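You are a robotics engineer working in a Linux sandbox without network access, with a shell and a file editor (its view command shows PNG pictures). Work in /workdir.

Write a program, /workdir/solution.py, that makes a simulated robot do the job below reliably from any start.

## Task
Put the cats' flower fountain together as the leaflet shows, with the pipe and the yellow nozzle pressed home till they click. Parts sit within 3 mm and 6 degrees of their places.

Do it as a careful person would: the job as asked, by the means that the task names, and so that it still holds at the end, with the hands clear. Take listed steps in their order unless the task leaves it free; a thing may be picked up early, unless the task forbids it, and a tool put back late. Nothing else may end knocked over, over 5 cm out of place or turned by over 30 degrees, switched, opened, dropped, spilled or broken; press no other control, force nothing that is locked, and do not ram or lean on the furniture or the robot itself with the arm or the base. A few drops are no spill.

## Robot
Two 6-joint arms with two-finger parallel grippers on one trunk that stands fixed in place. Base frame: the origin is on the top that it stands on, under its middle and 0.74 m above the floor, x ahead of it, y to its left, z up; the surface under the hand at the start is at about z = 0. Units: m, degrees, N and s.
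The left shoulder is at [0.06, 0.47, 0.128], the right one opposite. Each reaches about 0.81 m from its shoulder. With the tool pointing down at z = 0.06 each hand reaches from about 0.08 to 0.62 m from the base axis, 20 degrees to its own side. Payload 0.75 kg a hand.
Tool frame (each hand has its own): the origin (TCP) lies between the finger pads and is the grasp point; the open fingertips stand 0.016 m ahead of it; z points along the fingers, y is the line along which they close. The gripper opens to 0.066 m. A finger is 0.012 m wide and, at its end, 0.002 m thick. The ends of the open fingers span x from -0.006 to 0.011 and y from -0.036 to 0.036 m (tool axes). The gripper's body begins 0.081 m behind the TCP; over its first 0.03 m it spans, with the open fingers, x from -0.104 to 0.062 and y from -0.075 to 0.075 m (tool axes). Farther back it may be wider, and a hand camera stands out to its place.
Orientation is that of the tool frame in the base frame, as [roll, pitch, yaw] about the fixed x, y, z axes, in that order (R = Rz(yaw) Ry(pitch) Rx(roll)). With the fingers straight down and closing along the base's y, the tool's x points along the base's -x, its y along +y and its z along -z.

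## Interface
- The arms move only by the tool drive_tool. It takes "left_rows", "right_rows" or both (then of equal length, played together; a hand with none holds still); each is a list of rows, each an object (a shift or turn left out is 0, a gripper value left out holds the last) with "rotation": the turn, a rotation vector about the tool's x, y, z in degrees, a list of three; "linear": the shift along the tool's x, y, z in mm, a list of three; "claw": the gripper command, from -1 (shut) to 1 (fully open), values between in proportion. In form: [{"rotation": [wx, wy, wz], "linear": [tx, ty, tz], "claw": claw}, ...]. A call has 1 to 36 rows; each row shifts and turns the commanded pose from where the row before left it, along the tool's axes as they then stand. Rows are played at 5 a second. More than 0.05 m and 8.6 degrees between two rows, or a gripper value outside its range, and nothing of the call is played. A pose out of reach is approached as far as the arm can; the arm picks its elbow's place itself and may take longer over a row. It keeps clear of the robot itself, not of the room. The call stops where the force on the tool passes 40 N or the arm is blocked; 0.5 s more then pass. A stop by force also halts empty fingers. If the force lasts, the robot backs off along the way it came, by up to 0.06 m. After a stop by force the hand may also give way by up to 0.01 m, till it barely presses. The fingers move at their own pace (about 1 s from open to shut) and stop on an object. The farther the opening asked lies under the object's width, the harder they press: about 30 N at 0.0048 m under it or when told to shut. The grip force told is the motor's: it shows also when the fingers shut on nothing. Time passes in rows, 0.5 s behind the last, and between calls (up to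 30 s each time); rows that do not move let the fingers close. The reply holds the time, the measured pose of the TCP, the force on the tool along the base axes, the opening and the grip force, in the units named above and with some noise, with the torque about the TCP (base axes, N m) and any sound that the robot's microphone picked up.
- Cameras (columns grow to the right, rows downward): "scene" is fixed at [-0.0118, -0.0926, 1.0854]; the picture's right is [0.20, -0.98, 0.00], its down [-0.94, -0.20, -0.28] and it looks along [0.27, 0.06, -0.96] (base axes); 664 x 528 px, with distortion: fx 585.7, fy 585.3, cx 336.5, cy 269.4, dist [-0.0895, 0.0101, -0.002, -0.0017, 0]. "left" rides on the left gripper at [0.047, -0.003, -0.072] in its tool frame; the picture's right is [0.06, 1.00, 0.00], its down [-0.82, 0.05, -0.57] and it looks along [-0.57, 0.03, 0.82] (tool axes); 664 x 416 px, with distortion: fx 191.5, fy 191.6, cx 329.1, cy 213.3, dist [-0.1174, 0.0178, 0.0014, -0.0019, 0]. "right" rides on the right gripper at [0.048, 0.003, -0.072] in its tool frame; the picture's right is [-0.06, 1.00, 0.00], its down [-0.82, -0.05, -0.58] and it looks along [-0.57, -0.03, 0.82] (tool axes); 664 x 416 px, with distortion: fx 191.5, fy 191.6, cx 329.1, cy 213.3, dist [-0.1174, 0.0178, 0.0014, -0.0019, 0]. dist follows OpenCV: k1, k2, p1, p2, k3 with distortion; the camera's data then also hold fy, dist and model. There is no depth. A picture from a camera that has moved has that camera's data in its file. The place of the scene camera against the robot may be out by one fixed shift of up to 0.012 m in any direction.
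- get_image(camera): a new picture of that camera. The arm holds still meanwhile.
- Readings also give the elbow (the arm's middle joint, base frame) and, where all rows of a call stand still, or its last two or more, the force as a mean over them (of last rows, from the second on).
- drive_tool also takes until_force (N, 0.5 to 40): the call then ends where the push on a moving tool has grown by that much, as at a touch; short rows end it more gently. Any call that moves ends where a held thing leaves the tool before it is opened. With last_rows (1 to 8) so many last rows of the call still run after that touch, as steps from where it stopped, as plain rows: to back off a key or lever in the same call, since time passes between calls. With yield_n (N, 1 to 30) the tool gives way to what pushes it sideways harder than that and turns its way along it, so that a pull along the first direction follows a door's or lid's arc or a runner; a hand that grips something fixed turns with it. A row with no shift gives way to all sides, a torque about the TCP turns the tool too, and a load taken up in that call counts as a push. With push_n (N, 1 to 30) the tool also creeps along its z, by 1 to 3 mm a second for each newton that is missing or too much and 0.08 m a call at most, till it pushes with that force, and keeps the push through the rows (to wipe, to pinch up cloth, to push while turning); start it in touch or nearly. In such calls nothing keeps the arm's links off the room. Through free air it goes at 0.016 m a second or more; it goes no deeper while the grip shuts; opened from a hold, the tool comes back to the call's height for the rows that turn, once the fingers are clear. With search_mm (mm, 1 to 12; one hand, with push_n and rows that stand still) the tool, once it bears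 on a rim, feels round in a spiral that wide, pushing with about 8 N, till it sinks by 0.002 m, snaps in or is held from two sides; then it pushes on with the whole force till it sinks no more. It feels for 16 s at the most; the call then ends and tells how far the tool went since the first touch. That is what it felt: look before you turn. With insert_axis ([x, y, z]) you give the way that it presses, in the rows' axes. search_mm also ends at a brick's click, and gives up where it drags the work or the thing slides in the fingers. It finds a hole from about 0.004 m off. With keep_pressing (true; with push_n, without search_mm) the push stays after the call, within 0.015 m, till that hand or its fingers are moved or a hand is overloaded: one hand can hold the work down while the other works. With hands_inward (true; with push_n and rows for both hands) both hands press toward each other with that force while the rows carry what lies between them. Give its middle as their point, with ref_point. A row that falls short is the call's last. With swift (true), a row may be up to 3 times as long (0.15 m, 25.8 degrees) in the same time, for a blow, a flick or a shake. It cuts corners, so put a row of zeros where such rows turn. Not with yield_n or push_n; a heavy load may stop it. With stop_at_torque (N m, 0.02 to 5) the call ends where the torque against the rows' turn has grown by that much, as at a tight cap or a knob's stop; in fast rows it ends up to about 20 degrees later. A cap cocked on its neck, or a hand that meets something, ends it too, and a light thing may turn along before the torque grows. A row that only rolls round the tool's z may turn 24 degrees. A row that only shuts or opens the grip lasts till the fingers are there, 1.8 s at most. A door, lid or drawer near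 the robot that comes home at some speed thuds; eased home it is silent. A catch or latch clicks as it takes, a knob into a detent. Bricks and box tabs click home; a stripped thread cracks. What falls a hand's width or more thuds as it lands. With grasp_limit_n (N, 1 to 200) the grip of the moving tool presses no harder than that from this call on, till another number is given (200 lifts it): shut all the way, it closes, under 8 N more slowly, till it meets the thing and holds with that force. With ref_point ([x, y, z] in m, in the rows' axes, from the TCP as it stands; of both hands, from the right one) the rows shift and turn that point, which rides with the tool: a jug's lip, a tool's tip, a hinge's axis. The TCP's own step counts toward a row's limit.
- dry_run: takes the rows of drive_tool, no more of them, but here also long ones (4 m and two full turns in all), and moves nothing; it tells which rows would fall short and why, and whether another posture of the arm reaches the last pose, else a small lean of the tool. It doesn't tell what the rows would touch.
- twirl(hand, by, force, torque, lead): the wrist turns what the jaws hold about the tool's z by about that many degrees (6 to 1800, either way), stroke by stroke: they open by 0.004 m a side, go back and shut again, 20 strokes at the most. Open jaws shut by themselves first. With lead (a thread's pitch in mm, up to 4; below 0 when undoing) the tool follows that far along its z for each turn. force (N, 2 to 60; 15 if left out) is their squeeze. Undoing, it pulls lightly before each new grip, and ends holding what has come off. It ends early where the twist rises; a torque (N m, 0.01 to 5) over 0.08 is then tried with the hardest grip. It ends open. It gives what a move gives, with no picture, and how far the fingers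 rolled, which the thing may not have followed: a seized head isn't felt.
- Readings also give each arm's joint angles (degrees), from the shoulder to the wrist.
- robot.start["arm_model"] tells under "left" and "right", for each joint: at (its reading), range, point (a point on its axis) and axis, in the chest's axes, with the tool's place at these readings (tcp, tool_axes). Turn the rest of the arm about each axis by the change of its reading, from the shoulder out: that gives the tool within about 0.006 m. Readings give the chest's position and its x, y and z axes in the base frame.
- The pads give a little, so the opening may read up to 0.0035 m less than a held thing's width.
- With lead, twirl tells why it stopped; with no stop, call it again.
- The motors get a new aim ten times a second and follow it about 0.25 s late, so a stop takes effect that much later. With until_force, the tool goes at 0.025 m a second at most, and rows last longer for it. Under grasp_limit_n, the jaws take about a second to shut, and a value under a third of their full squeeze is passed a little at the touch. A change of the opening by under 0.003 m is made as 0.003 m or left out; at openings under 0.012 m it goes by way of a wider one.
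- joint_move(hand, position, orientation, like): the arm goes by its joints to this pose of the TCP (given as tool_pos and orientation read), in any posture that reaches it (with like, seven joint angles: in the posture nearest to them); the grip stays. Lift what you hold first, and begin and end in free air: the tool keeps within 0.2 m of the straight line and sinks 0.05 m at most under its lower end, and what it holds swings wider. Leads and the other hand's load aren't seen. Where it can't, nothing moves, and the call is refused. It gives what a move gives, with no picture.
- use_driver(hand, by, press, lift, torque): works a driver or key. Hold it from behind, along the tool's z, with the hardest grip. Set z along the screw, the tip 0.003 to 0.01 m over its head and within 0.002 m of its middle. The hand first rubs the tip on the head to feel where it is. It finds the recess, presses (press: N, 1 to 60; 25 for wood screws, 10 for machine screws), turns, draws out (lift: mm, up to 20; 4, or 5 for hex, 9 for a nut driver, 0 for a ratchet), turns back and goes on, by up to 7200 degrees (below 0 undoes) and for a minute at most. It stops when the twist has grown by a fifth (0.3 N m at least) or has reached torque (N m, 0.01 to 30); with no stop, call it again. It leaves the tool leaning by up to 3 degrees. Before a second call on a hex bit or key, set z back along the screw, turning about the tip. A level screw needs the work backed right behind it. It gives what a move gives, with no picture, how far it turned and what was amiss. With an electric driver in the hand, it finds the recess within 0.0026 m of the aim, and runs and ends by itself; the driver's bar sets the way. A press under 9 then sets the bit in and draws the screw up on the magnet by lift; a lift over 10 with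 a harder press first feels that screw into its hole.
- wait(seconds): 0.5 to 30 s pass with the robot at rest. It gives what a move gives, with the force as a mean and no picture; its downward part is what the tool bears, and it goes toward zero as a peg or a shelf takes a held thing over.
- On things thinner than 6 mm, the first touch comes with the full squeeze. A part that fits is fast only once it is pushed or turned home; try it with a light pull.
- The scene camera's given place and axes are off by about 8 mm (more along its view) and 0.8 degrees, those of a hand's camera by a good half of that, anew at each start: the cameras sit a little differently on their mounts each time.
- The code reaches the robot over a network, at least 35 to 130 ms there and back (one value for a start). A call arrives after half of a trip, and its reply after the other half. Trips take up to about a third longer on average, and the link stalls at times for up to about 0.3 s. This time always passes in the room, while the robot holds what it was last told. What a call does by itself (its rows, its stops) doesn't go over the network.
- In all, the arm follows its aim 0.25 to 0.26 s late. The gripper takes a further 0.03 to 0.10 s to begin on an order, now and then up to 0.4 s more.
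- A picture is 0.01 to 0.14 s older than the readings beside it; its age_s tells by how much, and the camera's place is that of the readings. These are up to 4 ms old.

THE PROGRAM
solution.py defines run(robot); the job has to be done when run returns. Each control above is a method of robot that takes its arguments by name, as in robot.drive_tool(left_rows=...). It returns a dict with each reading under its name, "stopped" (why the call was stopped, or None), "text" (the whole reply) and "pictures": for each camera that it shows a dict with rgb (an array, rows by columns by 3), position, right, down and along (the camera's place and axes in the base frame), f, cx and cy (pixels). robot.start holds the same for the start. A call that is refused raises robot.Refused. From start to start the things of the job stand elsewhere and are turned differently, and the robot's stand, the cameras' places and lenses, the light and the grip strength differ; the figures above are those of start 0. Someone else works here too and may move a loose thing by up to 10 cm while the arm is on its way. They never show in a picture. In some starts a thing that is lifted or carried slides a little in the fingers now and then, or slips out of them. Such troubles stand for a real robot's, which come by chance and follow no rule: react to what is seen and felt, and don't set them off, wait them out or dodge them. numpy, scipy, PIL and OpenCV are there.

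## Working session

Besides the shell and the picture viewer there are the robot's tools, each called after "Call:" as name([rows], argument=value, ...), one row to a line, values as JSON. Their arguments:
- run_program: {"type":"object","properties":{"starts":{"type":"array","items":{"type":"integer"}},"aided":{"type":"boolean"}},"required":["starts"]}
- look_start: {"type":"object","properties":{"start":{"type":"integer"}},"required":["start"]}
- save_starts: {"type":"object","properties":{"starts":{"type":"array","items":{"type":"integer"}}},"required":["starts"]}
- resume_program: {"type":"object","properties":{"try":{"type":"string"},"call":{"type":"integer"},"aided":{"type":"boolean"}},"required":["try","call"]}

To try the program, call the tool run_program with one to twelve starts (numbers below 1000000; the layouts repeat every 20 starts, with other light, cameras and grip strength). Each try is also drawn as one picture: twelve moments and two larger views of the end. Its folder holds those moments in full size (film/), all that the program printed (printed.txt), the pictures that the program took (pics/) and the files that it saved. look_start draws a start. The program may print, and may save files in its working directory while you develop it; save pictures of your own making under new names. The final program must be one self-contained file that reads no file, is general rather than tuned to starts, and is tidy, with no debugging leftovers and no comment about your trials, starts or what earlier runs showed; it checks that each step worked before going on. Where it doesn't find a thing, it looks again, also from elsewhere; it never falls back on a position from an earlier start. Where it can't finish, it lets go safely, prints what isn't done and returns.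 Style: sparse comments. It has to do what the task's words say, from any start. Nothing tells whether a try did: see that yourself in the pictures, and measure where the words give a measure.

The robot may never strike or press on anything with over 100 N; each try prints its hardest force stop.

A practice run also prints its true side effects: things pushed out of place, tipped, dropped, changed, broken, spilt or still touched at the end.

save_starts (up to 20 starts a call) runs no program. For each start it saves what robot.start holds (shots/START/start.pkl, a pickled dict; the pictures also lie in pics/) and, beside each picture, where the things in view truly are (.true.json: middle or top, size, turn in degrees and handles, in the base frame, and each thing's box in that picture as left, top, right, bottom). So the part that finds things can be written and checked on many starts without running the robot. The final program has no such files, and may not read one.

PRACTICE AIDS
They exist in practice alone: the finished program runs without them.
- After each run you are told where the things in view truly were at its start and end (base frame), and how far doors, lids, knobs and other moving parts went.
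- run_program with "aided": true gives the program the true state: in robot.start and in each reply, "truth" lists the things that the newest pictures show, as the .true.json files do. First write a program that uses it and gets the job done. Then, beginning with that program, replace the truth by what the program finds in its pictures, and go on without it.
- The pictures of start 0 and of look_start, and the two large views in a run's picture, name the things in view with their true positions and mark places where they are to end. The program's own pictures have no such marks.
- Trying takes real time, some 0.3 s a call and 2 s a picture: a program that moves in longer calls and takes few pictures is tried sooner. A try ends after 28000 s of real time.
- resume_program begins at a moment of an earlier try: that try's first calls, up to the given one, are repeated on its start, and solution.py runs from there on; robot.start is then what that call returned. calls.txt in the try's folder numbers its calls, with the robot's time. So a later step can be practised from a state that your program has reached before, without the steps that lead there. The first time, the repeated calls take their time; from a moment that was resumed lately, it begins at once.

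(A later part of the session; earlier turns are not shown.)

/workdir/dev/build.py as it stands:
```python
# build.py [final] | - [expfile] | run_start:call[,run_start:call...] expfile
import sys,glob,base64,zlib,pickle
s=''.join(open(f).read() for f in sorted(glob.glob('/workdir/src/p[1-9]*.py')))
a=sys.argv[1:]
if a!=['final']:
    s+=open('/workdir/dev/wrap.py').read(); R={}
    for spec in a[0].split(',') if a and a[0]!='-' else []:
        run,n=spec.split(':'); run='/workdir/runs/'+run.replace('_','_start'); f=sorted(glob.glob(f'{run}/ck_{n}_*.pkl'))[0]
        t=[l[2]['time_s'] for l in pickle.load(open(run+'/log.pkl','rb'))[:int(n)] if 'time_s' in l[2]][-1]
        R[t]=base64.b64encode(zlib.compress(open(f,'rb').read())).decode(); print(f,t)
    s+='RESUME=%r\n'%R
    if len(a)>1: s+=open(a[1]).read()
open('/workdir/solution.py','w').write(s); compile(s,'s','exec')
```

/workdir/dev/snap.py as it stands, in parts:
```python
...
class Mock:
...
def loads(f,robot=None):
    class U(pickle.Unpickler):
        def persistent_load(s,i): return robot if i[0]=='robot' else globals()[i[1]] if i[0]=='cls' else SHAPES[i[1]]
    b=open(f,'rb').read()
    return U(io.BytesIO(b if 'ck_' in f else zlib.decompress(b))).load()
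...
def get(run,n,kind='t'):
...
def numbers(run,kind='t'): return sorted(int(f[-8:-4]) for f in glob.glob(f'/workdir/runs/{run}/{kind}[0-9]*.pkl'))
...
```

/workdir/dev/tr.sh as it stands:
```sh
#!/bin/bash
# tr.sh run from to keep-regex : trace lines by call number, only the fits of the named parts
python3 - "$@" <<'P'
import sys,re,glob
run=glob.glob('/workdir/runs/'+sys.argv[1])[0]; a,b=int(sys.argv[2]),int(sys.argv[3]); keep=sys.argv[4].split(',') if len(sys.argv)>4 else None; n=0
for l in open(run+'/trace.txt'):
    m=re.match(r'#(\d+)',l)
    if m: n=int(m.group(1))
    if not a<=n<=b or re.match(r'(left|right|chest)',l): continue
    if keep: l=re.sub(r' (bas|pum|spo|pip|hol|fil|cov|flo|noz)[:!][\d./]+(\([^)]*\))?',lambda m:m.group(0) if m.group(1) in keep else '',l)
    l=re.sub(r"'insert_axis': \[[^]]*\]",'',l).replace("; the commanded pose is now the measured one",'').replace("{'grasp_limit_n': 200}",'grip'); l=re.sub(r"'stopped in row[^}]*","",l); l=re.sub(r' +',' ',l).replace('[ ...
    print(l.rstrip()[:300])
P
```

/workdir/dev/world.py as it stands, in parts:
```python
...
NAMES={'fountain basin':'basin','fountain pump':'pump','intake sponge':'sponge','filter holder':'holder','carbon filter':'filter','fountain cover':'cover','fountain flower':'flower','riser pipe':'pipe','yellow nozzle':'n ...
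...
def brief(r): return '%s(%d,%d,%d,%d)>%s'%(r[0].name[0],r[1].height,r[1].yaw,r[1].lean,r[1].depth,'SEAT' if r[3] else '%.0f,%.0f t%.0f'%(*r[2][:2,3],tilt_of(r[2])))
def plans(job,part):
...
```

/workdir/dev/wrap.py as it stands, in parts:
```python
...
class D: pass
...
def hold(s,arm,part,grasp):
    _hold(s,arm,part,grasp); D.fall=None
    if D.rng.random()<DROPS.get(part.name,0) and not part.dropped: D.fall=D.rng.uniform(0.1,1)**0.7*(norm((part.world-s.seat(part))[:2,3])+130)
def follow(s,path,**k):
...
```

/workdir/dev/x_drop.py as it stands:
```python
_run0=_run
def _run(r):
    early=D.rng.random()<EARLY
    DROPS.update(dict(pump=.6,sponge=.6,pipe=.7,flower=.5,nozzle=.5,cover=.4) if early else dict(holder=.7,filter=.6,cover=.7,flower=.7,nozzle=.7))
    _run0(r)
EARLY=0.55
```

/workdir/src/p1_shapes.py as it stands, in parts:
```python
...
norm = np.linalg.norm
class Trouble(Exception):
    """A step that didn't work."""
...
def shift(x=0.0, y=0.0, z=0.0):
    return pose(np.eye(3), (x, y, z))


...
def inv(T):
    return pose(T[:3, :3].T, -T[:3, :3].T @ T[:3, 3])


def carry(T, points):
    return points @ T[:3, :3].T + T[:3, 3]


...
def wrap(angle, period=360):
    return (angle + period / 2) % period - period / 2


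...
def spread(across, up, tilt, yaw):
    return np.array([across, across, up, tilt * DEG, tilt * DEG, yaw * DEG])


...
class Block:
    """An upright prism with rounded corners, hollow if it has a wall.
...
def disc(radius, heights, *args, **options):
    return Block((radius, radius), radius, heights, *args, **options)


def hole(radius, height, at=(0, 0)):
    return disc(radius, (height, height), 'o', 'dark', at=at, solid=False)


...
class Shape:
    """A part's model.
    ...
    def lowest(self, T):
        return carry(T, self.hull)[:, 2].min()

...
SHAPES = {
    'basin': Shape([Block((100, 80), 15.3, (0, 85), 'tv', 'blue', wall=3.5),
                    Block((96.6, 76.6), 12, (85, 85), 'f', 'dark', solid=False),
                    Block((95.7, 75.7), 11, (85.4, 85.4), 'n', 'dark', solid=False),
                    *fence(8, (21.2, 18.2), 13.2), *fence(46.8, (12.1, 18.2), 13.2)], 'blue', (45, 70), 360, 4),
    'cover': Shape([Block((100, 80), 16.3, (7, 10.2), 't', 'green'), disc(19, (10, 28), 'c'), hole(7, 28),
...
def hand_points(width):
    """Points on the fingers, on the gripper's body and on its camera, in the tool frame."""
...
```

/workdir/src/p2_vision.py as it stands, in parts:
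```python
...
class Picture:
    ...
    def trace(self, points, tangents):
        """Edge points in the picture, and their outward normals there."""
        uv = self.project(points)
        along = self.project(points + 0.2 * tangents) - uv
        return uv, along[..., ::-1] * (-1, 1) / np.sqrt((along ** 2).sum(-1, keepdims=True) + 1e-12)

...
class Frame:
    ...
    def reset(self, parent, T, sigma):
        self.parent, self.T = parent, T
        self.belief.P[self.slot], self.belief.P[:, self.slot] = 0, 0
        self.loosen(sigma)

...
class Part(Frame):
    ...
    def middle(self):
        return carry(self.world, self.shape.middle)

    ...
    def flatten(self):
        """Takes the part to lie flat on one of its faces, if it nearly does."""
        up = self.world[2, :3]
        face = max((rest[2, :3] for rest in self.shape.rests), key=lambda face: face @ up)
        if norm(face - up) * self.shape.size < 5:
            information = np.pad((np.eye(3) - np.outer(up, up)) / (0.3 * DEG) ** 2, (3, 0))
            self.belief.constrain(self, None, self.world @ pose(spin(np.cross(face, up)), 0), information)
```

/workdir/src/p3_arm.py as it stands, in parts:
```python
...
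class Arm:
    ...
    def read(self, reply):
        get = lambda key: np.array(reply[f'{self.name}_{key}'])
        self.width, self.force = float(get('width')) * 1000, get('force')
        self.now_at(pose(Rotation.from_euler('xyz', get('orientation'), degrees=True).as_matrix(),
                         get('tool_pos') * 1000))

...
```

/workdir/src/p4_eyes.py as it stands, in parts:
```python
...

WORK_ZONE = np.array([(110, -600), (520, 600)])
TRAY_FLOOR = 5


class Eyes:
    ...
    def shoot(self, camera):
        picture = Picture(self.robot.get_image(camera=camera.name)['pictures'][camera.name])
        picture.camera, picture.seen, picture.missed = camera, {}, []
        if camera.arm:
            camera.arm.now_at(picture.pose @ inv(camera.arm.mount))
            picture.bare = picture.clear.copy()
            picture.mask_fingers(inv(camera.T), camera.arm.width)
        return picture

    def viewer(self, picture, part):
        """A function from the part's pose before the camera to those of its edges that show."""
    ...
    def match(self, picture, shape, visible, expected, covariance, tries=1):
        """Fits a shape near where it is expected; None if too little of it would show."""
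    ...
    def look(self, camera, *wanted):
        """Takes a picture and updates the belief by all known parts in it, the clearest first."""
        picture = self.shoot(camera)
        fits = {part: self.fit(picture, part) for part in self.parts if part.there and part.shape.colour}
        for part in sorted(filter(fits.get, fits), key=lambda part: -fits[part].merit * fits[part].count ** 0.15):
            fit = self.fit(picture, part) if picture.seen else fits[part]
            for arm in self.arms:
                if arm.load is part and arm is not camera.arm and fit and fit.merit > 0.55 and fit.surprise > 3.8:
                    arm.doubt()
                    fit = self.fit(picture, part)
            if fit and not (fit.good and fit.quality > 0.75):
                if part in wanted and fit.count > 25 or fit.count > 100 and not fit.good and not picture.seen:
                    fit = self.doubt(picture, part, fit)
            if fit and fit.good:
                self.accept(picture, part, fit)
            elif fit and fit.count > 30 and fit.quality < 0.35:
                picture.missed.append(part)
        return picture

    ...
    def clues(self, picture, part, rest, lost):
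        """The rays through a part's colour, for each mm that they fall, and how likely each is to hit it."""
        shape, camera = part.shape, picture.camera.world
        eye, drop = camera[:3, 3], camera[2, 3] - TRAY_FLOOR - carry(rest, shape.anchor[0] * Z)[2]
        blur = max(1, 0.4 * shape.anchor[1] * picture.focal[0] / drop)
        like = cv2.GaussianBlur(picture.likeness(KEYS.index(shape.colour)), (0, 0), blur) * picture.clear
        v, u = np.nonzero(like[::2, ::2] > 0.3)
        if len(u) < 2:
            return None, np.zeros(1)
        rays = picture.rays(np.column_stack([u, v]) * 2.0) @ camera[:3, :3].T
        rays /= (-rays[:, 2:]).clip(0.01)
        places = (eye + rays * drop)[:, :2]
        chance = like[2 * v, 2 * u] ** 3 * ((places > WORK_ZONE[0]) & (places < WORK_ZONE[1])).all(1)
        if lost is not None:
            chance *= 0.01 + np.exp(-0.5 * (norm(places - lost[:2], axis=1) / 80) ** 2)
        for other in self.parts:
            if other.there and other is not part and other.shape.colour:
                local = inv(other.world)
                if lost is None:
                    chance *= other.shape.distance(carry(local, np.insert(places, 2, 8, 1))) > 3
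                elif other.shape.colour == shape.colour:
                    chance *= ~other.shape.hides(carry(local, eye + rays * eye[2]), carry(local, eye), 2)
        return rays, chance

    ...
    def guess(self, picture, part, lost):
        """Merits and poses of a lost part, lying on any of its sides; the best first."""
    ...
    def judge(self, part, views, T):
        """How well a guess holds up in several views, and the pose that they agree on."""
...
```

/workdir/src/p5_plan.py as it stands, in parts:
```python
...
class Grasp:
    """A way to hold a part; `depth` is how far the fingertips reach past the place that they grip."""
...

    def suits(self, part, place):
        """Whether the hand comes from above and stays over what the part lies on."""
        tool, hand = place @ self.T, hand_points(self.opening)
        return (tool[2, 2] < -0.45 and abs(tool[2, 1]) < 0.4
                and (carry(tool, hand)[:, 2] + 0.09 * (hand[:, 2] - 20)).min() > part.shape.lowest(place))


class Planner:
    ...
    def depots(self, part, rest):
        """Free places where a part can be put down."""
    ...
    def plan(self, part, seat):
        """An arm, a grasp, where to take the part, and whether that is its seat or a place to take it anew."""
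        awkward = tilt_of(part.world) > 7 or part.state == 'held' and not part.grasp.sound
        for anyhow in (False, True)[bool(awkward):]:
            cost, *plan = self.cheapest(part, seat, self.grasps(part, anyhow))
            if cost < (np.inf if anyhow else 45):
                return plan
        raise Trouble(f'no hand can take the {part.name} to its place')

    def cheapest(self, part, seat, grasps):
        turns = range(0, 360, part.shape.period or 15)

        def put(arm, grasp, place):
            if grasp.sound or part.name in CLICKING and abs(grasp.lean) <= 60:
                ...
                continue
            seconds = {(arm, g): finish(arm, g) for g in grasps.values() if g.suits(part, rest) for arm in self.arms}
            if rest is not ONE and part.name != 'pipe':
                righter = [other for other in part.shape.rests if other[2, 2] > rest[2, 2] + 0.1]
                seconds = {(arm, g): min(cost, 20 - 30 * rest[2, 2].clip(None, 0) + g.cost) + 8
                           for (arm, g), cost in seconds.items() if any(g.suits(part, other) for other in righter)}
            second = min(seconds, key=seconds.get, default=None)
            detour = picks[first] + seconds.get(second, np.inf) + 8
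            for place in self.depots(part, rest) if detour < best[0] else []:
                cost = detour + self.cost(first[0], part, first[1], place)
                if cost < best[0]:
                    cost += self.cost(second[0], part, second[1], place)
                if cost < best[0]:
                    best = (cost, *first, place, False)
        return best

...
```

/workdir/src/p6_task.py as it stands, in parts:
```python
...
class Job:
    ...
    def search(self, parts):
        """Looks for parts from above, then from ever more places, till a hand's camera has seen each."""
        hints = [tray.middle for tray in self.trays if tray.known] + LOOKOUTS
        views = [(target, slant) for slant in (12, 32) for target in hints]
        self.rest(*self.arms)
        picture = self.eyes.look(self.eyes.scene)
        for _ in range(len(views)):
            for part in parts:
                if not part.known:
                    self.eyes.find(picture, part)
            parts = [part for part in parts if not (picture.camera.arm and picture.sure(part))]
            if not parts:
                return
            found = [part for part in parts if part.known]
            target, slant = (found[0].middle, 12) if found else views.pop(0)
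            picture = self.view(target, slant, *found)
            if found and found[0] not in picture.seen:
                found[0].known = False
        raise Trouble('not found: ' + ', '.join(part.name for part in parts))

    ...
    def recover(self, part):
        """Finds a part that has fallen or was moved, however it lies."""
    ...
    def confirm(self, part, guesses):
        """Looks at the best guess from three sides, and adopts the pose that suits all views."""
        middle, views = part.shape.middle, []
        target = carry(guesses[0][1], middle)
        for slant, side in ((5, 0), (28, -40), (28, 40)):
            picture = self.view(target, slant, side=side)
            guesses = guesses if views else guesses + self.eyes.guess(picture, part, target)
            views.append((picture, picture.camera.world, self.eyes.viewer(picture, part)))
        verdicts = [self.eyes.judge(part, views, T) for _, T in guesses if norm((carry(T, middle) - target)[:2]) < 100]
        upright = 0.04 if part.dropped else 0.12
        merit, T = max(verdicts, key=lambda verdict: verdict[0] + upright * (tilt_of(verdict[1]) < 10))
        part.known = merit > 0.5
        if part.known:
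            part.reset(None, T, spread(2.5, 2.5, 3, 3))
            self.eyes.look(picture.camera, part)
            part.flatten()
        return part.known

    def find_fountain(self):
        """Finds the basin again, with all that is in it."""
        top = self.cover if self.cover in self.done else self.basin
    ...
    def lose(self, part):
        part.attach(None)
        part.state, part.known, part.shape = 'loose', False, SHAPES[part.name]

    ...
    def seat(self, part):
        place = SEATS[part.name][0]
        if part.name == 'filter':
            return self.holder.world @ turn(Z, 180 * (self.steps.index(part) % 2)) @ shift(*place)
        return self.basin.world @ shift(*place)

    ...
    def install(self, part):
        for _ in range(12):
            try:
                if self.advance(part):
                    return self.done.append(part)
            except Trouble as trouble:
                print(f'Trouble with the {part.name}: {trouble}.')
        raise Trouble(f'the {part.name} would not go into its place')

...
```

View /tmp/a.png

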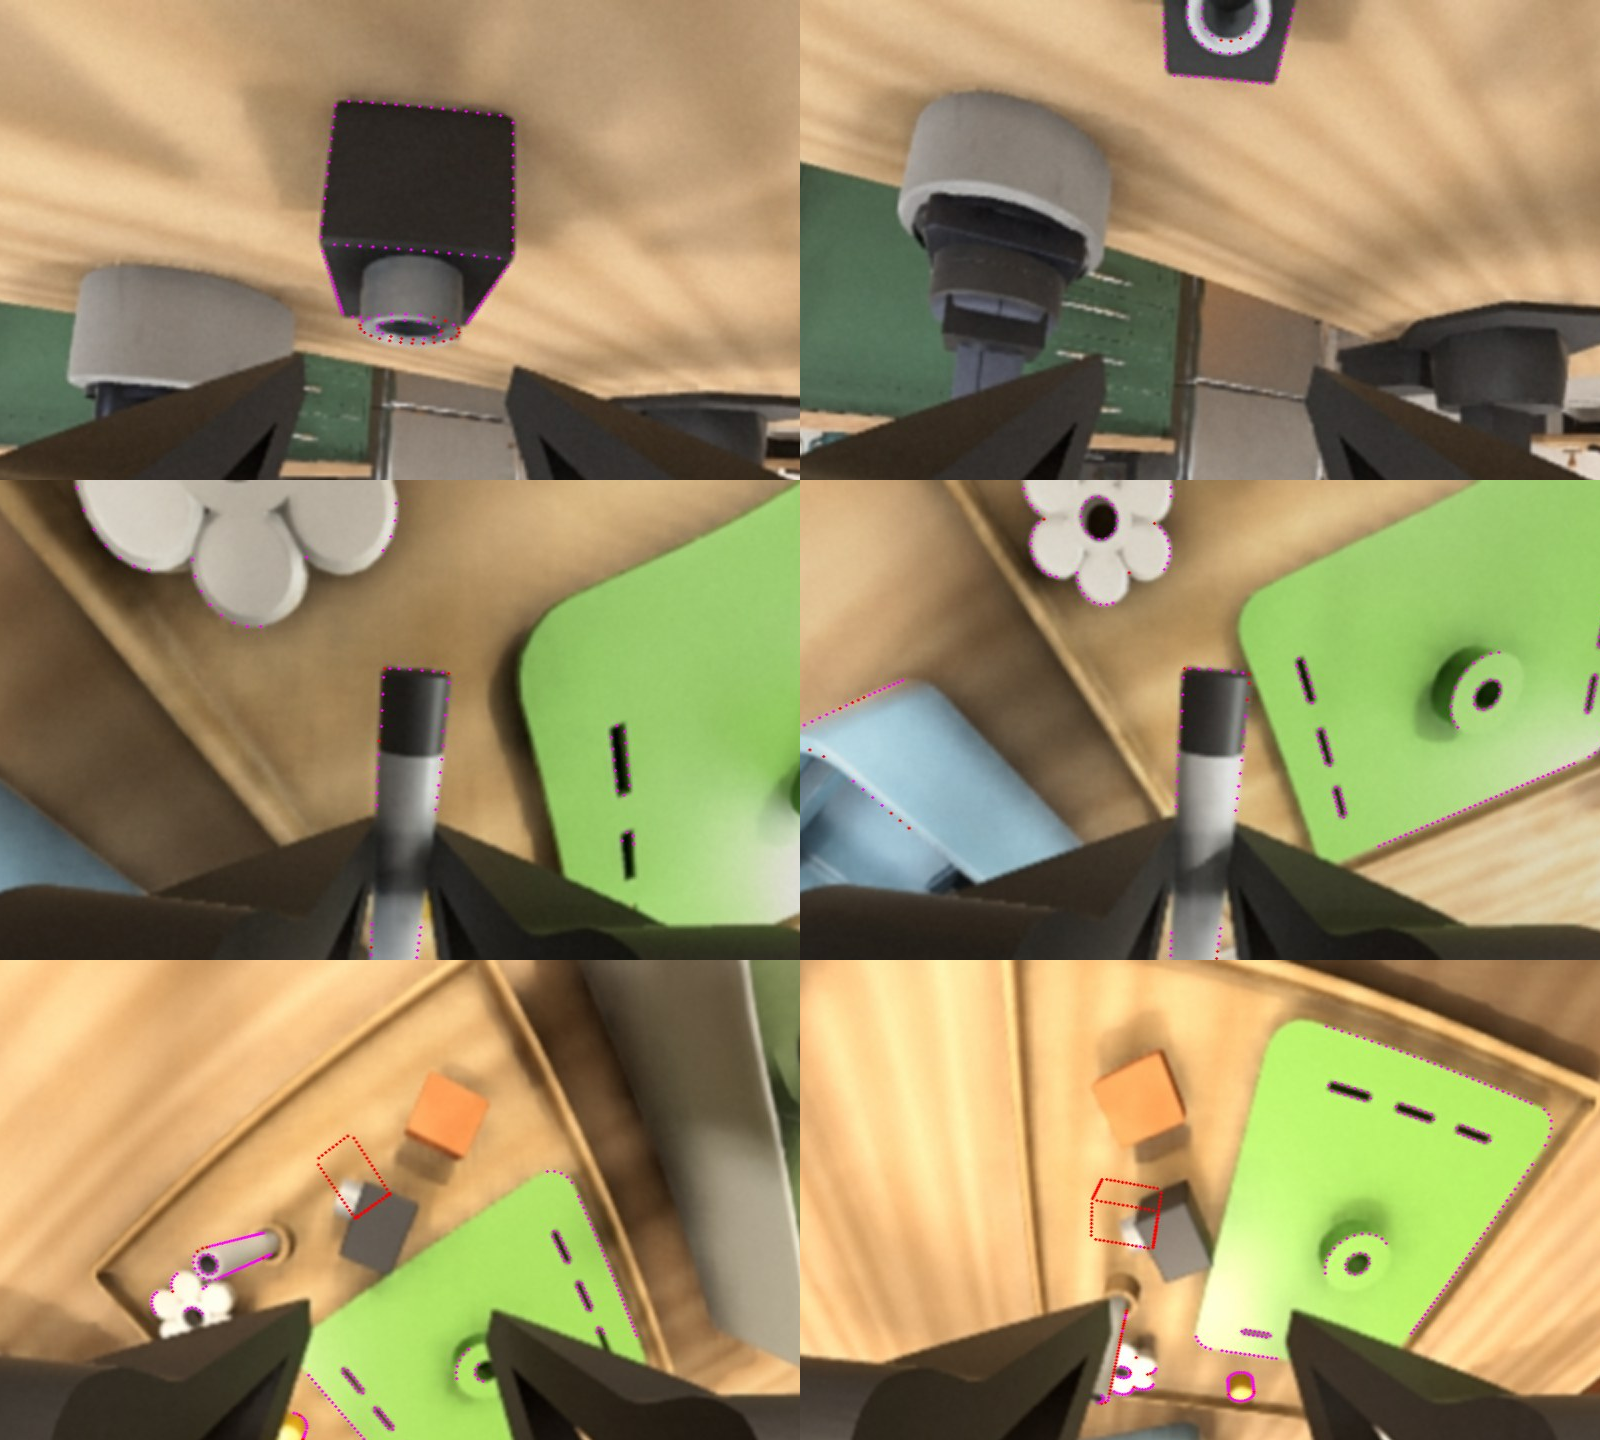

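```bash
cd /workdir && dev/tr.sh 023_start154 80 239 pum | grep -v "^#[0-9]* t\|guess\|judge\|^== fetch\|^== recover\|^== release\|^== confirm pump" | cut -c1-150 | grep -v "^#[0-9]* [A-Z]*$" | tail -n 62
```

```text
#129 LEFT pum:0.88/43/0.7(10.4 -4.9 -10.9 y171.8 t178/0)
== plan pump [400.0 -80.3 6.0]/-180 call 130
== set_down pump left [222.2 29.8 17.0]/120 call 130
#132 LEFT pum:0.57/43/0.1(19.1 0.6 0.8 y179.3 t90/88)
#138 LEFT pum:0.63/81/2.5(20.3 1.3 -1.2 y179.1 t90/90)
#140 LEFT pum:0.97/30/2.5(19.6 0.6 -1.3 y179.1 t89/90)
== advance -> False
== advance pump call 140
== plan pump [399.9 -80.2 6.1]/-180 call 140
#143 LEFT pum:0.84/91/2.5(19.1 0.1 -0.8 y179.2 t90/90)
#145 LEFT pum:0.88/91/1.9(18.9 0.2 -0.7 y179.2 t90/90)
#147 LEFT pum:0.90/90/0.9(18.9 0.2 -0.8 y179.2 t90/90)
#149 LEFT pum:0.91/80/0.8(18.9 0.3 -0.8 y179.3 t90/90)
#151 LEFT pum:0.91/78/1.7(18.9 0.3 -0.9 y179.4 t90/90)
#154 LEFT pum:0.96/55/1.8(18.6 1.4 -0.6 y178.9 t91/90)
== plan pump [400.0 -80.4 6.1]/-180 call 155
== set_down pump left [150.0 -120.0 0.0]/-30 call 155
#157 LEFT pum:0.82/55/0.6(7.2 -5.5 11.3 y180.0 t1/179)
#163 LEFT pum!0.12/119/2.5(18.2 -15.5 13.0 y-178.6 t2/149)
#165 LEFT pum!0.08/72/2.4(18.2 -15.6 13.0 y-178.6 t2/149)
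== advance -> False
== advance pump call 165
== plan pump [400.0 -80.3 6.0]/-180 call 165
#169 RIGHT pum!0.12/135/3.3(18.2 -16.1 13.1 y-178.6 t0/149)
== TROUBLE in fetch the pump is not where it was
== TROUBLE in advance the pump is not where it was
== advance pump call 169
#178 RIGHT pum:0.95/84/0.6(4.9 -3.4 -3.6 y177.1 t149/149)
== confirm -> True
== plan pump [400.3 -80.3 6.0]/-180 call 178
#181 RIGHT pum:0.96/84/3.1(5.9 -4.5 -0.9 y177.3 t149/149)
#183 RIGHT pum:0.99/84/1.7(6.0 -4.4 -1.9 y178.2 t149/149)
#185 RIGHT pum:0.96/79/2.1(6.0 -4.3 -1.8 y178.8 t149/149)
#187 RIGHT pum:0.98/45/1.9(5.9 -4.2 -1.5 y179.0 t149/149)
#188 RIGHT pum:0.98/45/0.8(5.9 -4.2 -1.4 y179.1 t149/149)
#191 RIGHT pum:0.98/40/0.9(6.2 -4.6 -1.2 y176.8 t150/149)
== plan pump [399.9 -80.3 6.0]/-180 call 192
== set_down pump right [167.8 69.8 20.0]/150 call 192
#195 RIGHT pum:0.88/40/0.6(7.2 -5.6 1.9 y7.9 t90/89)
#201 RIGHT pum:0.77/79/1.3(6.9 -4.0 1.5 y179.7 t89/90)
#203 RIGHT pum:0.95/21/2.2(7.3 -3.9 1.7 y179.6 t89/90)
== advance -> False
== advance pump call 203
== plan pump [399.9 -80.3 6.0]/-180 call 203
#208 LEFT pum:0.90/88/3.3(9.6 -4.2 1.0 y179.7 t90/90)
#210 LEFT pum:0.88/87/1.9(9.6 -4.2 0.8 y179.5 t90/90)
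#212 LEFT pum:0.76/85/1.0(9.6 -4.3 0.5 y179.5 t90/90)
#214 LEFT pum:0.71/78/2.2(9.6 -4.3 0.2 y179.5 t90/90)
#216 LEFT pum:0.65/76/0.7(9.6 -4.3 0.1 y179.5 t90/90)
#219 LEFT pum:0.92/45/0.5(8.6 -4.7 -0.3 y-130.5 t91/90)
== plan pump [399.9 -80.3 6.0]/-180 call 220
== set_down pump left [150.0 -40.0 0.0]/-150 call 220
#223 LEFT pum:0.95/45/0.3(7.1 -4.8 0.4 y-0.4 t1/2)
#229 LEFT pum:0.81/126/1.9(6.2 -5.0 -1.8 y-1.1 t1/0)
#231 LEFT pum:0.93/56/2.8(6.9 -4.7 -1.9 y-1.1 t1/0)
== advance -> False
== advance pump call 231
== plan pump [399.9 -80.3 6.0]/-180 call 231
#235 RIGHT pum:0.79/134/1.3(7.2 -4.6 -1.7 y-1.1 t0/0)
#237 RIGHT pum!0.00/132/0.0(-32.8 -67.6 -1.8 y-4.1 t0/0)
== TROUBLE in fetch the pump is not where it was
== TROUBLE in advance the pump is not where it was
```

```bash
cd /workdir && dev/tr.sh 023_start155 250 279 pip | grep -v "guess\|judge" | cut -c1-150 | head -50; ls runs/023_start155/ck_2[5-9]*
```

```text
#250 t531.3 l 5 [347.3 65.3 163.3] F [-3.1 5.3 -0.1] w0.0
== TROUBLE in put the pipe has slipped out of the fingers
== TROUBLE in advance the pipe has slipped out of the fingers
== advance pipe call 250
== recover pipe call 250
#251 t535.4 l 17 [276.2 439.1 241.6] F [-1.2 -0.8 -5.1] w0.0
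#252 t539.2 r 16 [287.7 -437.6 236.3] F [-4.0 1.7 -2.9] w47.9
#253 SCENE
== confirm pipe call 253
#254 t545.0 l 17 [345.0 58.4 167.8] F [-4.2 8.5 -2.4] w0.0
#255 LEFT
#256 t549.8 l 13 [357.3 96.9 170.9] F [8.2 -9.9 2.2] w0.0
#257 LEFT
#258 t554.9 l 21 [313.5 72.4 170.2] F [-3.7 9.1 -2.4] w0.0
#259 LEFT
#260 LEFT pip:0.88/85/0.2(0.4 -0.5 -0.2 y0.0 t84/83)
== confirm -> True
== fetch pipe call 260
== plan pipe [369.5 -98.2 36.2]/3 call 260
#261 t569.2 l 9 [345.4 72.2 142.2] F [-6.8 10.4 -3.4] w0.0
#262 t570.8 l 3 grip [345.5 72.2 142.6] F [-5.6 7.8 -1.2] w23.0
#263 LEFT pip:0.85/84/1.5(0.2 -0.3 0.1 y0.0 t83/83)
#264 t573.5 l 9 [343.3 72.8 70.4] F [-0.3 0.7 2.8] w23.0
#265 LEFT pip:0.95/86/0.9(0.1 -0.2 0.0 y0.0 t83/83)
#266 t575.5 l 5 [344.6 72.7 39.3] F [0.4 -0.9 3.6] w23.0
#267 LEFT pip:0.94/86/0.8(0.0 -0.3 -0.2 y0.0 t83/83)
#268 t577.5 l 5 [345.5 74.3 24.5] F [-0.7 2.5 0.3] w23.0
#269 LEFT pip:0.96/86/0.9(0.1 -0.3 -0.3 y0.0 t83/83)
#270 t579.1 l 3 [345.4 71.7 26.4] F [-0.2 3.2 -4.5] w23.0
#271 t580.5 l 3 [345.2 73.3 25.2] F [5.0 -10.1 -0.9] w23.0
#272 t581.9 l 4 [344.2 73.6 23.0] F [1.0 -0.6 1.5] w23.0
#273 LEFT pip:0.92/84/1.4(0.1 -0.3 -0.3 y0.0 t83/83)
#274 t583.8 l 3 grip [344.5 73.2 22.9] F [1.1 -0.8 3.4] w10.9
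#275 t586.1 l 8 [344.1 73.1 45.2] F [-0.3 0.3 -5.4] w10.9
#276 LEFT pip:0.93/70/0.9(-0.1 -0.4 -0.5 y0.0 t83/83)
#277 t588.7 l 8 [343.1 73.9 138.9] F [1.1 0.4 -5.4] w10.9
== plan pipe [369.5 -98.5 36.2]/3 call 277
== TROUBLE in plan no hand can take the pipe to its place
== TROUBLE in advance no hand can take the pipe to its place
== advance pipe call 277
== plan pipe [369.5 -98.5 36.2]/3 call 277
== TROUBLE in plan no hand can take the pipe to its place
== TROUBLE in advance no hand can take the pipe to its place
== advance pipe call 277
== plan pipe [369.5 -98.5 36.2]/3 call 277
== TROUBLE in plan no hand can take the pipe to its place
== TROUBLE in advance no hand can take the pipe to its place
== advance pipe call 277
== plan pipe [369.5 -98.5 36.2]/3 call 277
== TROUBLE in plan no hand can take the pipe to its place
runs/023_start155/ck_250_advance.pkl
runs/023_start155/ck_250_recover.pkl
runs/023_start155/ck_277_advance.pkl
runs/023_start155/ck_27_advance.pkl
```

```bash
cd /workdir/dev && export OMP_NUM_THREADS=1 && cat t21.py; cat > z5.py <<'E'
from snap import *
job,(part,),n=loads('/workdir/runs/023_start155/ck_277_advance.pkl',Mock())
g=part.grasp; print(g.height,g.yaw,g.lean,g.depth,g.sound); print(inv(part.T)); print(Grasp(part,g.height,g.yaw,g.lean,g.depth).T)
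g.T=inv(part.T)
for rest in part.shape.rests: print(rest[2],g.suits(part,rest),(rest@g.T)[2])
print(part.world)
E
python3 z5.py
```

```text
# re-run confirm offline on saved pictures: t21.py run_start:call_of_scene_picture ...
from snap import *
for spec in sys.argv[1:]:
    run,n,name=spec.split(':'); run=run.replace('_','_start'); n=int(n)
    ns=[k for k in numbers(run,'s') if k>=n][:4]; views=[]; guesses=[]
    for i,k in enumerate(ns):
        e,cam,_=get(run,k,'s'); p=e.shoot(cam); part=[q for q in e.parts if q.name==name and not q.known][0]
        if i==0: guesses=e.guess(p,part,np.append(part.middle[:2],30)); target=carry(guesses[0][1],part.shape.middle); continue
        if i==1: guesses+=e.guess(p,part,target)
        views.append((p,cam.world,e.viewer(p,part)))
    V=sorted([e.judge(part,views,T) for _,T in guesses if norm((carry(T,part.shape.middle)-target)[:2])<100],key=lambda v:-v[0])
    print(spec,[(t['centre'],t['tilt'],t['yaw']) for t in e.truth if NAMES.get(t['name'])==name])
    seen=[]
    for m,T in V:
        if all(T[2,:3]@U[2,:3]<.9 or T[:3,2]@U[:3,2]<.9 for U in seen) or 1 and all(T[:3,2]@U[:3,2]<.9 for U in seen):
            if all(T[:3,2]@U[:3,2]<.9 for U in seen): print('  %.2f'%m,carry(T,part.shape.middle).round(),'axis',T[:3,2]); seen.append(T)
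38 270 90 5 False
[[ 0.00  1.00 -0.02  0.03]
 [ 0.00 -0.02 -1.00  7.66]
 [-1.00  0.00 -0.00 39.35]
 [ 0.00  0.00  0.00  1.00]]
[[-0.00  1.00 -0.00  0.00]
 [-0.00 -0.00 -1.00 11.00]
 [-1.00  0.00  0.00 40.50]
 [ 0.00  0.00  0.00  1.00]]
[ 0.00  0.00  1.00  0.00] False [-1.00  0.00 -0.00 39.35]
[ 0.00  1.00  0.00  5.89] False [ 0.00 -0.02 -1.00 13.55]
[[  0.50  -0.17   0.85 310.08]
 [  0.86  -0.05  -0.51  90.05]
 [  0.13   0.98   0.11 128.17]
 [  0.00   0.00   0.00   1.00]]
```

```bash
cd /workdir && grep -E "guess|judge|confirm ->" runs/023_start157/trace.txt | awk '/TRUE.*/{c++} c>2' | cut -c1-200 | sed -n '1,14p'; echo; grep -n "confirm ->" runs/023_start157/trace.txt | head; python3 dev/sum.py 023_start157 | cut -c1-300; grep "guess" runs/023_start161/trace.txt | tail -n 22 | head -5 | cut -c1-200
```

```text
   guess scene TRUE ([0.068, -0.019, 0.011], 90)
   guess left 0.44[ 283  157   29] u[-0.2  0.9 -0.3] TRUE ([0.068, -0.019, 0.011], 90)
   guess left TRUE ([0.068, -0.019, 0.011], 90)
   guess left TRUE ([0.068, -0.019, 0.011], 90)
   guess left 0.48[ 313  351   21] u[ 0.8  0.4 -0.5] 0.45[ 307  355   21] u[ 0.8  0.5 -0.2] 0.44[ 305  349   30] u[ 0.6  0.7 -0.4] TRUE ([0.068, -0.019, 0.011], 90)
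   guess left 0.48[ 308  326   21] u[ 0.8 -0.1  0.6] 0.45[ 307  351   19] u[ 0.9  0.1 -0.5] TRUE ([0.068, -0.019, 0.011], 90)
   guess left TRUE ([0.068, -0.019, 0.011], 90)
   guess right TRUE ([0.068, -0.019, 0.011], 90)
   guess right TRUE ([0.068, -0.019, 0.011], 90)
   guess left 0.42[112  -3  32] u[-0.0 -0.1  1.0] TRUE ([0.068, -0.019, 0.011], 90)
   guess right TRUE ([0.068, -0.019, 0.011], 90)
   guess left TRUE ([0.068, -0.019, 0.011], 90)
   guess left TRUE ([0.068, -0.019, 0.011], 90)
   guess right TRUE ([0.068, -0.019, 0.011], 90)

118:== confirm -> True
315:== confirm -> False
404:== confirm -> False
583:== confirm -> False
676:== confirm -> False
949:== confirm -> True
1091:== confirm -> True
1317:== confirm -> True
157: |pum@25 DOWN DROP thud(3.3) T48<ump has slipped out of the fingers> |pum@48 RECOVER48 cT..... i |spo@98 DOWN DROP thud(-3.6) T116<nge has slipped out of the fingers> |spo@116 RECOVER116 T171<the sponge is nowhere to be seen> |spo@171 RECOVER171 cF T232<the sponge is nowhere to be seen> |spo@232
   guess left 0.56[ 210  282   29] u[ 0.0  0.2  1.0] 0.44[ 214  283   29] u[-0.0  1.0 -0.0] 0.44[ 214  288   14] u[ 1.0  0.1 -0.0] TRUE ([0.045, 0.216, 0.011], 90)
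   guess left TRUE ([0.045, 0.216, 0.011], 90)
   guess left TRUE ([0.045, 0.216, 0.011], 90)
   guess left 0.46[ 205  134   40] u[-0.4  0.9 -0.1] 0.44[ 382  124   79] u[-0.4 -0.3  0.9] 0.40[ 414  138   54] u[ 0.0  0.3  0.9] TRUE ([0.045, 0.216, 0.011], 90)
   guess left TRUE ([0.045, 0.216, 0.011], 90)
```

```bash
cd /workdir && python3 - <<'E'
def sub(p,*pairs):
    s=open(p).read()
    for a,b in pairs:
        assert s.count(a)==1,(p,a); s=s.replace(a,b)
    open(p,'w').write(s)
sub('src/p4_eyes.py',
('''WORK_ZONE = np.array([(110, -600), (520, 600)])
''','''WORK_ZONE = np.array([(110, -600), (520, 600)])
FALL_ZONE = np.array([(-60, -650), (580, 650)])
'''),
('''        places = (eye + rays * drop)[:, :2]
        chance = like[2 * v, 2 * u] ** 3 * ((places > WORK_ZONE[0]) & (places < WORK_ZONE[1])).all(1)
''','''        places, zone = (eye + rays * drop)[:, :2], WORK_ZONE if lost is None else FALL_ZONE
        chance = like[2 * v, 2 * u] ** 3 * ((places > zone[0]) & (places < zone[1])).all(1)
'''))
sub('src/p5_plan.py',
('''    def suits(self, part, place):
        """Whether the hand comes from above and stays over what the part lies on."""
        tool, hand = place @ self.T, hand_points(self.opening)
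        return (tool[2, 2] < -0.45 and abs(tool[2, 1]) < 0.4
                and (carry(tool, hand)[:, 2] + 0.09 * (hand[:, 2] - 20)).min() > part.shape.lowest(place))
''','''    def dip(self, part, place):
        """How far the hand reaches below the part."""
        hand = hand_points(self.opening)
        return part.shape.lowest(place) - (carry(place @ self.T, hand)[:, 2] + 0.09 * (hand[:, 2] - 20)).min()

    def suits(self, part, place):
        """Whether the hand comes from above and stays over what the part lies on."""
        tool, slack = place @ self.T, 6 * (part.state == 'held' and self is part.grasp)
        return tool[2, 2] < -0.45 and abs(tool[2, 1]) < 0.4 and self.dip(part, place) < slack
'''),
('''                return plan
        raise Trouble(f'no hand can take the {part.name} to its place')
''','''                return plan
        if part.state != 'held':
            raise Trouble(f'no hand can take the {part.name} to its place')
        arm = self.arms[part is self.arms[1].load]
        part.shunned.append((arm, part.grasp.T))
        return arm, part.grasp, part.origin, False
'''),
('''            for place in self.depots(part, rest) if detour < best[0] else []:
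                cost = detour + self.cost(first[0], part, first[1], place)
                if cost < best[0]:
                    cost += self.cost(second[0], part, second[1], place)
                if cost < best[0]:
                    best = (cost, *first, place, False)
''','''            lift = shift(z=max(0, first[1].dip(part, rest)))
            for place in self.depots(part, rest) if detour < best[0] else []:
                cost = detour + self.cost(first[0], part, first[1], lift @ place)
                if cost < best[0]:
                    cost += self.cost(second[0], part, second[1], place)
                if cost < best[0]:
                    best = (cost, *first, lift @ place, False)
'''))
sub('src/p6_task.py',
('''            part.reset(None, T, spread(2.5, 2.5, 3, 3))
            self.eyes.look(picture.camera, part)
            part.flatten()
''','''            part.reset(None, T, spread(2.5, 2.5, 3, 3))
            missed = self.eyes.look(picture.camera, part).missed
            part.flatten()
            for other in self.steps:
                if other in missed and other is not part and other.state == 'loose':
                    self.lose(other)
'''),
('''        if not part.known:
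            self.recover(part)
''','''        if not part.known:
            self.recover(part)
            for other in self.steps:
                with contextlib.suppress(Trouble):
                    if not other.known:
                        self.recover(other)
'''),
('for _ in range(12):','for _ in range(18):'))
E
cd dev; export OMP_NUM_THREADS=1; grep -n "== recover pump" ../runs/02[23]_*/trace.txt ../runs/018_*/trace.txt | cut -c9-70 | awk -F: '{print $1,$3}' | tr '\n' ';' | sed 's#/trace.txt == recover pump call##g'
```

```text
022_start147 39;022_start147 41;023_start153 45;023_start154 44;023_start154 53;023_start154 62;023_start154 71;023_start154 80;023_start154 169;023_start155 46;023_start157 48;023_start159 42;023_start159 66;023_start159 84;023_start159 93;023_start159 102;023_start159 111;023_start159 120;023_start159 129;023_start159 138;023_start159 147;023_start159 156;023_start161 45;023_start161 118;018_start125 44;018_start127 33;018_start127 58;018_start127 83;018_start127 108;018_start127 133;018_start127 158;018_start127 183;018_start127 208;018_start127 233;018_start127 258;018_start127 283;
```

```bash
cd /workdir && python3 - <<'E'
import glob,re,collections
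order=['pum','spo','pip','hol','fil','cov','flo','noz']; tot=collections.Counter(); bad=collections.Counter(); ex=[]
for f in sorted(glob.glob('runs/02[12]_*/trace.txt')):
    cur=-1
    for l in open(f):
        m=re.match(r'== advance (\w\w\w)\w* call',l)
        if m: cur=order.index(m.group(1))
        if re.match(r'#\d+ (LEFT|RIGHT)',l):
            for n,ok,q,c in re.findall(r' (\w\w\w)([:!])([\d.]+)/(\d+)',l):
                if n in order and order.index(n)>cur:
                    tot[n]+=1
                    if ok=='!' and int(c)>30 and float(q)<0.35: bad[n]+=1; ex.append((f[14:17],l.split()[0],n,q,c))
print(tot,bad); print(ex[:30])
E
```

```text
Counter({'cov': 985, 'fil': 884, 'flo': 770, 'noz': 611, 'hol': 371, 'pip': 298, 'spo': 223, 'pum': 42}) Counter({'cov': 23, 'fil': 10, 'noz': 8, 'hol': 5, 'pip': 2, 'flo': 1})
[('127', '#67', 'hol', '0.31', '63'), ('127', '#136', 'cov', '0.32', '32'), ('127', '#139', 'cov', '0.33', '32'), ('127', '#157', 'cov', '0.33', '31'), ('127', '#258', 'cov', '0.32', '85'), ('127', '#278', 'cov', '0.33', '69'), ('128', '#422', 'noz', '0.30', '46'), ('128', '#437', 'noz', '0.21', '46'), ('129', '#32', 'fil', '0.30', '55'), ('129', '#59', 'fil', '0.25', '60'), ('129', '#250', 'fil', '0.33', '45'), ('132', '#177', 'cov', '0.34', '149'), ('132', '#194', 'fil', '0.34', '33'), ('135', '#28', 'hol', '0.30', '33'), ('135', '#165', 'cov', '0.33', '75'), ('139', '#111', 'hol', '0.34', '32'), ('140', '#219', 'cov', '0.21', '55'), ('140', '#221', 'cov', '0.31', '51'), ('140', '#276', 'cov', '0.34', '121'), ('140', '#276', 'flo', '0.28', '32'), ('145', '#66', 'hol', '0.29', '45'), ('146', '#156', 'cov', '0.26', '122'), ('147', '#88', 'hol', '0.22', '63'), ('147', '#101', 'fil', '0.33', '44'), ('147', '#144', 'cov', '0.27', '31'), ('147', '#147',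 'cov', '0.33', '32'), ('147', '#165', 'cov', '0.19', '32'), ('147', '#176', 'cov', '0.33', '73'), ('148', '#119', 'fil', '0.14', '67'), ('148', '#190', 'cov', '0.32', '137')]
```

```bash
cd /workdir/dev && export OMP_NUM_THREADS=1 && cat > z6.py <<'E'
# offline confirm for a lying pump with model variants
from snap import *
def P(extra): return Shape([Block((20, 17), 0, (0, 30), 'tbcv', 'slate'), disc(10, (30, 41), 'o', 'light', at=(-8, 0)),
                   hole(6.5, 41, (-8, 0)),*extra], 'slate', (22, 14), 360, falls=(X, -X, Y, -Y, -Z))
VAR={'old':P([]),'v':P([disc(10,(30,41),'v',at=(-8,0),solid=False)]),'tv':P([disc(10,(30,41),'tv',at=(-8,0),solid=False)])}
for spec in sys.argv[1:]:
    run,n=spec.split(':'); run=run.replace('_','_start'); n=int(n); name='pump'
    for vn,sh in VAR.items():
        SHAPES['pump']=sh
        ns=[k for k in numbers(run,'s') if k>n][:4]; views=[]; guesses=[]
        for i,k in enumerate(ns):
            e,cam,_=get(run,k,'s'); p=e.shoot(cam); part=e.parts[1]
            if i==0: guesses=e.guess(p,part,np.append(part.middle[:2],30)); target=carry(guesses[0][1],part.shape.middle); continue
            if i==1: guesses+=e.guess(p,part,target)
            views.append((p,cam.world,e.viewer(p,part)))
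        V=sorted([e.judge(part,views,T) for _,T in guesses if norm((carry(T,part.shape.middle)-target)[:2])<100],key=lambda v:-v[0])
        if vn=='old': print(spec,[(t['centre'],t['tilt'],t['yaw']) for t in e.truth if NAMES.get(t['name'])==name])
        seen=[]; out=''
        for m,T in V:
            if all(np.trace(T[:3,:3].T@U[:3,:3])<2.6 for U in seen) and len(seen)<3: out+=' | %.2f z%s x%s'%(m,T[:3,2].round(1),T[:3,0].round(1)); seen.append(T)
        print('  ',vn,out.replace('0 ',' ').replace('0]',']'),flush=True)
E
(python3 z6.py 023_154:80 023_153:45 023_155:46 023_157:48 >/tmp/o1 2>&1 & python3 z6.py 023_159:42 023_159:84 023_161:45 023_161:118 > /tmp/o2 2>&1; wait); cat /tmp/o1 /tmp/o2
```

```text
023_154:80 [([0.215, 0.155, 0.024], 83, -88.0)]
   old  | 0.77 z[ 1.0  0.0 -0.1] x[-0.0  1.0 -0.0] | 0.72 z[ 1.0  0.0 -0.1] x[ 0.0 -1.0  0.0] | 0.69 z[-1.0 -0.0  0.1] x[ 0.0 -1.0  0.0]
   v  | 0.73 z[ 1.0  0.0 -0.1] x[-0.0  1.0 -0.0] | 0.7 z[-1.0 -0.0  0.1] x[ 0.0 -1.0 -0.0] | 0.7 z[ 1.0  0.0 -0.1] x[ 0.0 -1.0  0.0]
   tv  | 0.66 z[-1.0 -0.0  0.1] x[ 0.0 -1.0 -0.0] | 0.65 z[ 1.0  0.0 -0.1] x[-0.0  1.0 -0.0] | 0.65 z[ 1.0  0.0 -0.1] x[ 0.0 -1.0  0.0]
023_153:45 [([0.17, 0.009, 0.021], 0, -98.0)]
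   old  | 0.83 z[ 0.0  0.0  1.0] x[-0.1 -1.0  0.0] | 0.8 z[-0.0  0.0 -1.0] x[-0.1 -1.0 -0.0] | 0.63 z[-1.0  0.1  0.0] x[-0.1 -0.1 -1.0]
   v  | 0.84 z[ 0.0  0.0  1.0] x[-0.1 -1.0  0.0] | 0.8 z[-0.0  0.0 -1.0] x[-0.1 -1.0 -0.0] | 0.62 z[-0.1 -0.9 -0.3] x[-0.0 -0.3  0.9]
   tv  | 0.85 z[ 0.0  0.0  1.0] x[-0.1 -1.0  0.0] | 0.8 z[-0.0 -0.0 -1.0] x[-0.1 -1.0  0.0] | 0.58 z[-0.1 -0.9 -0.3] x[-0.1 -0.3  0.9]
023_155:46 [([0.239, 0.007, 0.021], 0, -58.0)]
   old  | 0.81 z[ 0.0  0.0  1.0] x[ 0.5 -0.9  0.0] | 0.74 z[-0.0  0.0 -1.0] x[-0.5  0.9  0.0] | 0.74 z[-0.0  0.0 -1.0] x[ 0.5 -0.9 -0.0]
   v  | 0.82 z[ 0.0  0.0  1.0] x[ 0.5 -0.9  0.0] | 0.74 z[-0.0  0.0 -1.0] x[-0.5  0.9  0.0] | 0.73 z[ 0.0  0.0 -1.0] x[ 0.5 -0.9 -0.0]
   tv  | 0.84 z[ 0.0  0.0  1.0] x[ 0.5 -0.9  0.0] | 0.74 z[ 0.0  0.0 -1.0] x[-0.5  0.9  0.0] | 0.52 z[-0.0 -0.1  1.0] x[-0.5  0.9  0.0]
023_157:48 [([0.214, -0.005, 0.021], 0, -6.0)]
   old  | 0.8 z[-0.0  0.0  1.0] x[ 1.0 -0.1  0.0] | 0.72 z[-0.0  0.0 -1.0] x[-1.0  0.1  0.0] | 0.72 z[-0.0  0.0 -1.0] x[ 1.0 -0.1 -0.0]
   v  | 0.8 z[-0.0  0.0  1.0] x[ 1.0 -0.1  0.0] | 0.71 z[ 0.0 -0.0 -1.0] x[-1.0  0.1 -0.0] | 0.58 z[ 0.1  1.0 -0.1] x[ 1.0 -0.1  0.0]
   tv  | 0.82 z[-0.0  0.0  1.0] x[ 1.0 -0.1  0.0] | 0.72 z[ 0.0 -0.0 -1.0] x[-1.0  0.1 -0.0] | 0.71 z[ 0.0 -0.0 -1.0] x[ 1.0 -0.1  0.0]
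023_159:42 [([0.3, 0.262, 0.024], 149, -25.0)]
   old  | 0.72 z[-0.5  0.2 -0.9] x[-0.8  0.4  0.5] | 0.53 z[ 0.5 -0.2  0.8] x[-0.8  0.3  0.6] | 0.53 z[ 0.4 -0.2  0.9] x[ 0.8 -0.4 -0.5]
   v  | 0.72 z[-0.5  0.2 -0.9] x[-0.8  0.4  0.5] | 0.72 z[-0.5  0.2 -0.9] x[ 0.8 -0.4 -0.5] | 0.53 z[ 0.5 -0.2  0.8] x[ 0.8 -0.3 -0.5]
   tv  | 0.72 z[-0.5  0.2 -0.9] x[-0.8  0.4  0.5] | 0.48 z[ 0.6 -0.3 -0.8] x[-0.7  0.3 -0.7] | 0.44 z[ 0.3 -0.1  0.9] x[-0.9  0.4  0.3]
023_159:84 [([0.294, 0.282, 0.022], 90, -57.0)]
   old  | 0.63 z[-0.8 -0.6  0.0] x[ 0.6 -0.8 -0.0] | 0.59 z[ 0.8  0.6  0.0] x[-0.6  0.8  0.0] | 0.59 z[ 0.8  0.6  0.1] x[ 0.6 -0.8 -0.0]
   v  | 0.64 z[-0.8 -0.6  0.0] x[ 0.6 -0.8 -0.0] | 0.56 z[ 0.8  0.6  0.0] x[ 0.6 -0.8 -0.0] | 0.55 z[ 0.8  0.6  0.0] x[-0.6  0.8  0.0]
   tv  | 0.58 z[-0.8 -0.6  0.0] x[ 0.6 -0.8 -0.0] | 0.51 z[-0.1 -0.1 -1.0] x[ 0.6 -0.8 -0.0] | 0.5 z[ 0.8  0.6  0.0] x[ 0.6 -0.8 -0.0]
023_161:45 [([0.288, 0.091, 0.026], 39, -140.0)]
   old  | 0.35 z[ 1.0  0.1  0.2] x[-0.1  1.0 -0.0] | 0.28 z[ 0.9  0.2  0.2] x[ 0.3 -0.1 -1.0]
   v  | 0.35 z[ 1.0  0.0  0.2] x[ 0.1 -1.0 -0.2] | 0.35 z[ 0.2 -0.1 -1.0] x[ 0.0 -1.0  0.1]
   tv  | 0.37 z[-0.9 -0.0 -0.3] x[-0.1  1.0  0.2] | 0.35 z[ 0.3  0.1 -1.0] x[-0.1  1.0  0.1] | 0.35 z[-0.9  0.0 -0.4] x[-0.4  0.2  0.9]
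023_161:118 [([0.133, 0.164, 0.017], 90, 176.0)]
   old  | 0.71 z[-0.1 -1.0  0.0] x[-1.0  0.1  0.0] | 0.69 z[-0.1 -1.0 -0.0] x[ 1.0 -0.1 -0.0] | 0.6 z[ 0.1  1.0  0.0] x[-1.0  0.1  0.0]
   v  | 0.69 z[-0.1 -1.0 -0.0] x[-1.0  0.1  0.0] | 0.66 z[-0.1 -1.0  0.0] x[ 1.0 -0.1  0.0] | 0.51 z[ 0.1  1.0 -0.1] x[ 1.0 -0.1 -0.0]
   tv  | 0.7 z[-0.1 -1.0  0.0] x[-1.0  0.1  0.0] | 0.6 z[-0.1 -1.0  0.0] x[ 1.0 -0.1 -0.0] | 0.54 z[ 0.1  1.0  0.0] x[-1.0  0.1  0.0]
```

```bash
cd /workdir && python3 - <<'E'
def sub(p,*pairs):
    s=open(p).read()
    for a,b in pairs:
        assert s.count(a)==1,(p,a); s=s.replace(a,b)
    open(p,'w').write(s)
sub('src/p4_eyes.py',('picture.missed = camera, {}, []','picture.missed = camera, {}, {}'),('picture.missed.append(part)','picture.missed[part] = fit'))
sub('src/p6_task.py',('''            for other in self.steps:
                if other in missed and other is not part and other.state == 'loose':
                    self.lose(other)
''','''            # It may have knocked its neighbours away.
            for other, fit in missed.items():
                if other in self.steps and other is not part and other.state == 'loose' and fit.quality < 0.2:
                    self.lose(other)
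'''))
E
cd dev; export OMP_NUM_THREADS=1; cat > z5.py <<'E'
from snap import *
from world import brief
job,(part,),n=loads('/workdir/runs/023_start155/ck_277_advance.pkl',Mock())
r=job.planner.plan(part,job.seat(part)); print(brief(r),r[2][:3,3])
job,(part,),n=loads('/workdir/runs/023_start159/ck_156_advance.pkl',Mock())
part.known=True; job.parts[2].T=shift(272,347,5)
from world import plans
print(plans(job,part))
E
python3 z5.py
```

```text
l(38,270,90,5)>174,242 t90 [ 174.25  242.00    8.96]
 | l(24,270,105,8)>168,170 t90 | l(24,90,-45,8)>180,-200 t0 | r(24,0,0,8)>SEAT
```

```bash
cd /workdir && python3 - <<'E'
p='dev/wrap.py'; s=open(p).read()
a="D.fall=D.rng.uniform(0.1,1)**0.7*(norm((part.world-s.seat(part))[:2,3])+130)"
assert a in s
s=s.replace(a,"D.fall=D.rng.uniform(20,130) if D.rng.random()<.7 else D.rng.uniform(0.1,1)**0.7*(norm((part.world-s.seat(part))[:2,3])+230)")
open(p,'w').write(s)
E
python3 dev/build.py - dev/x_drop.py
```

```text
(no output)
```

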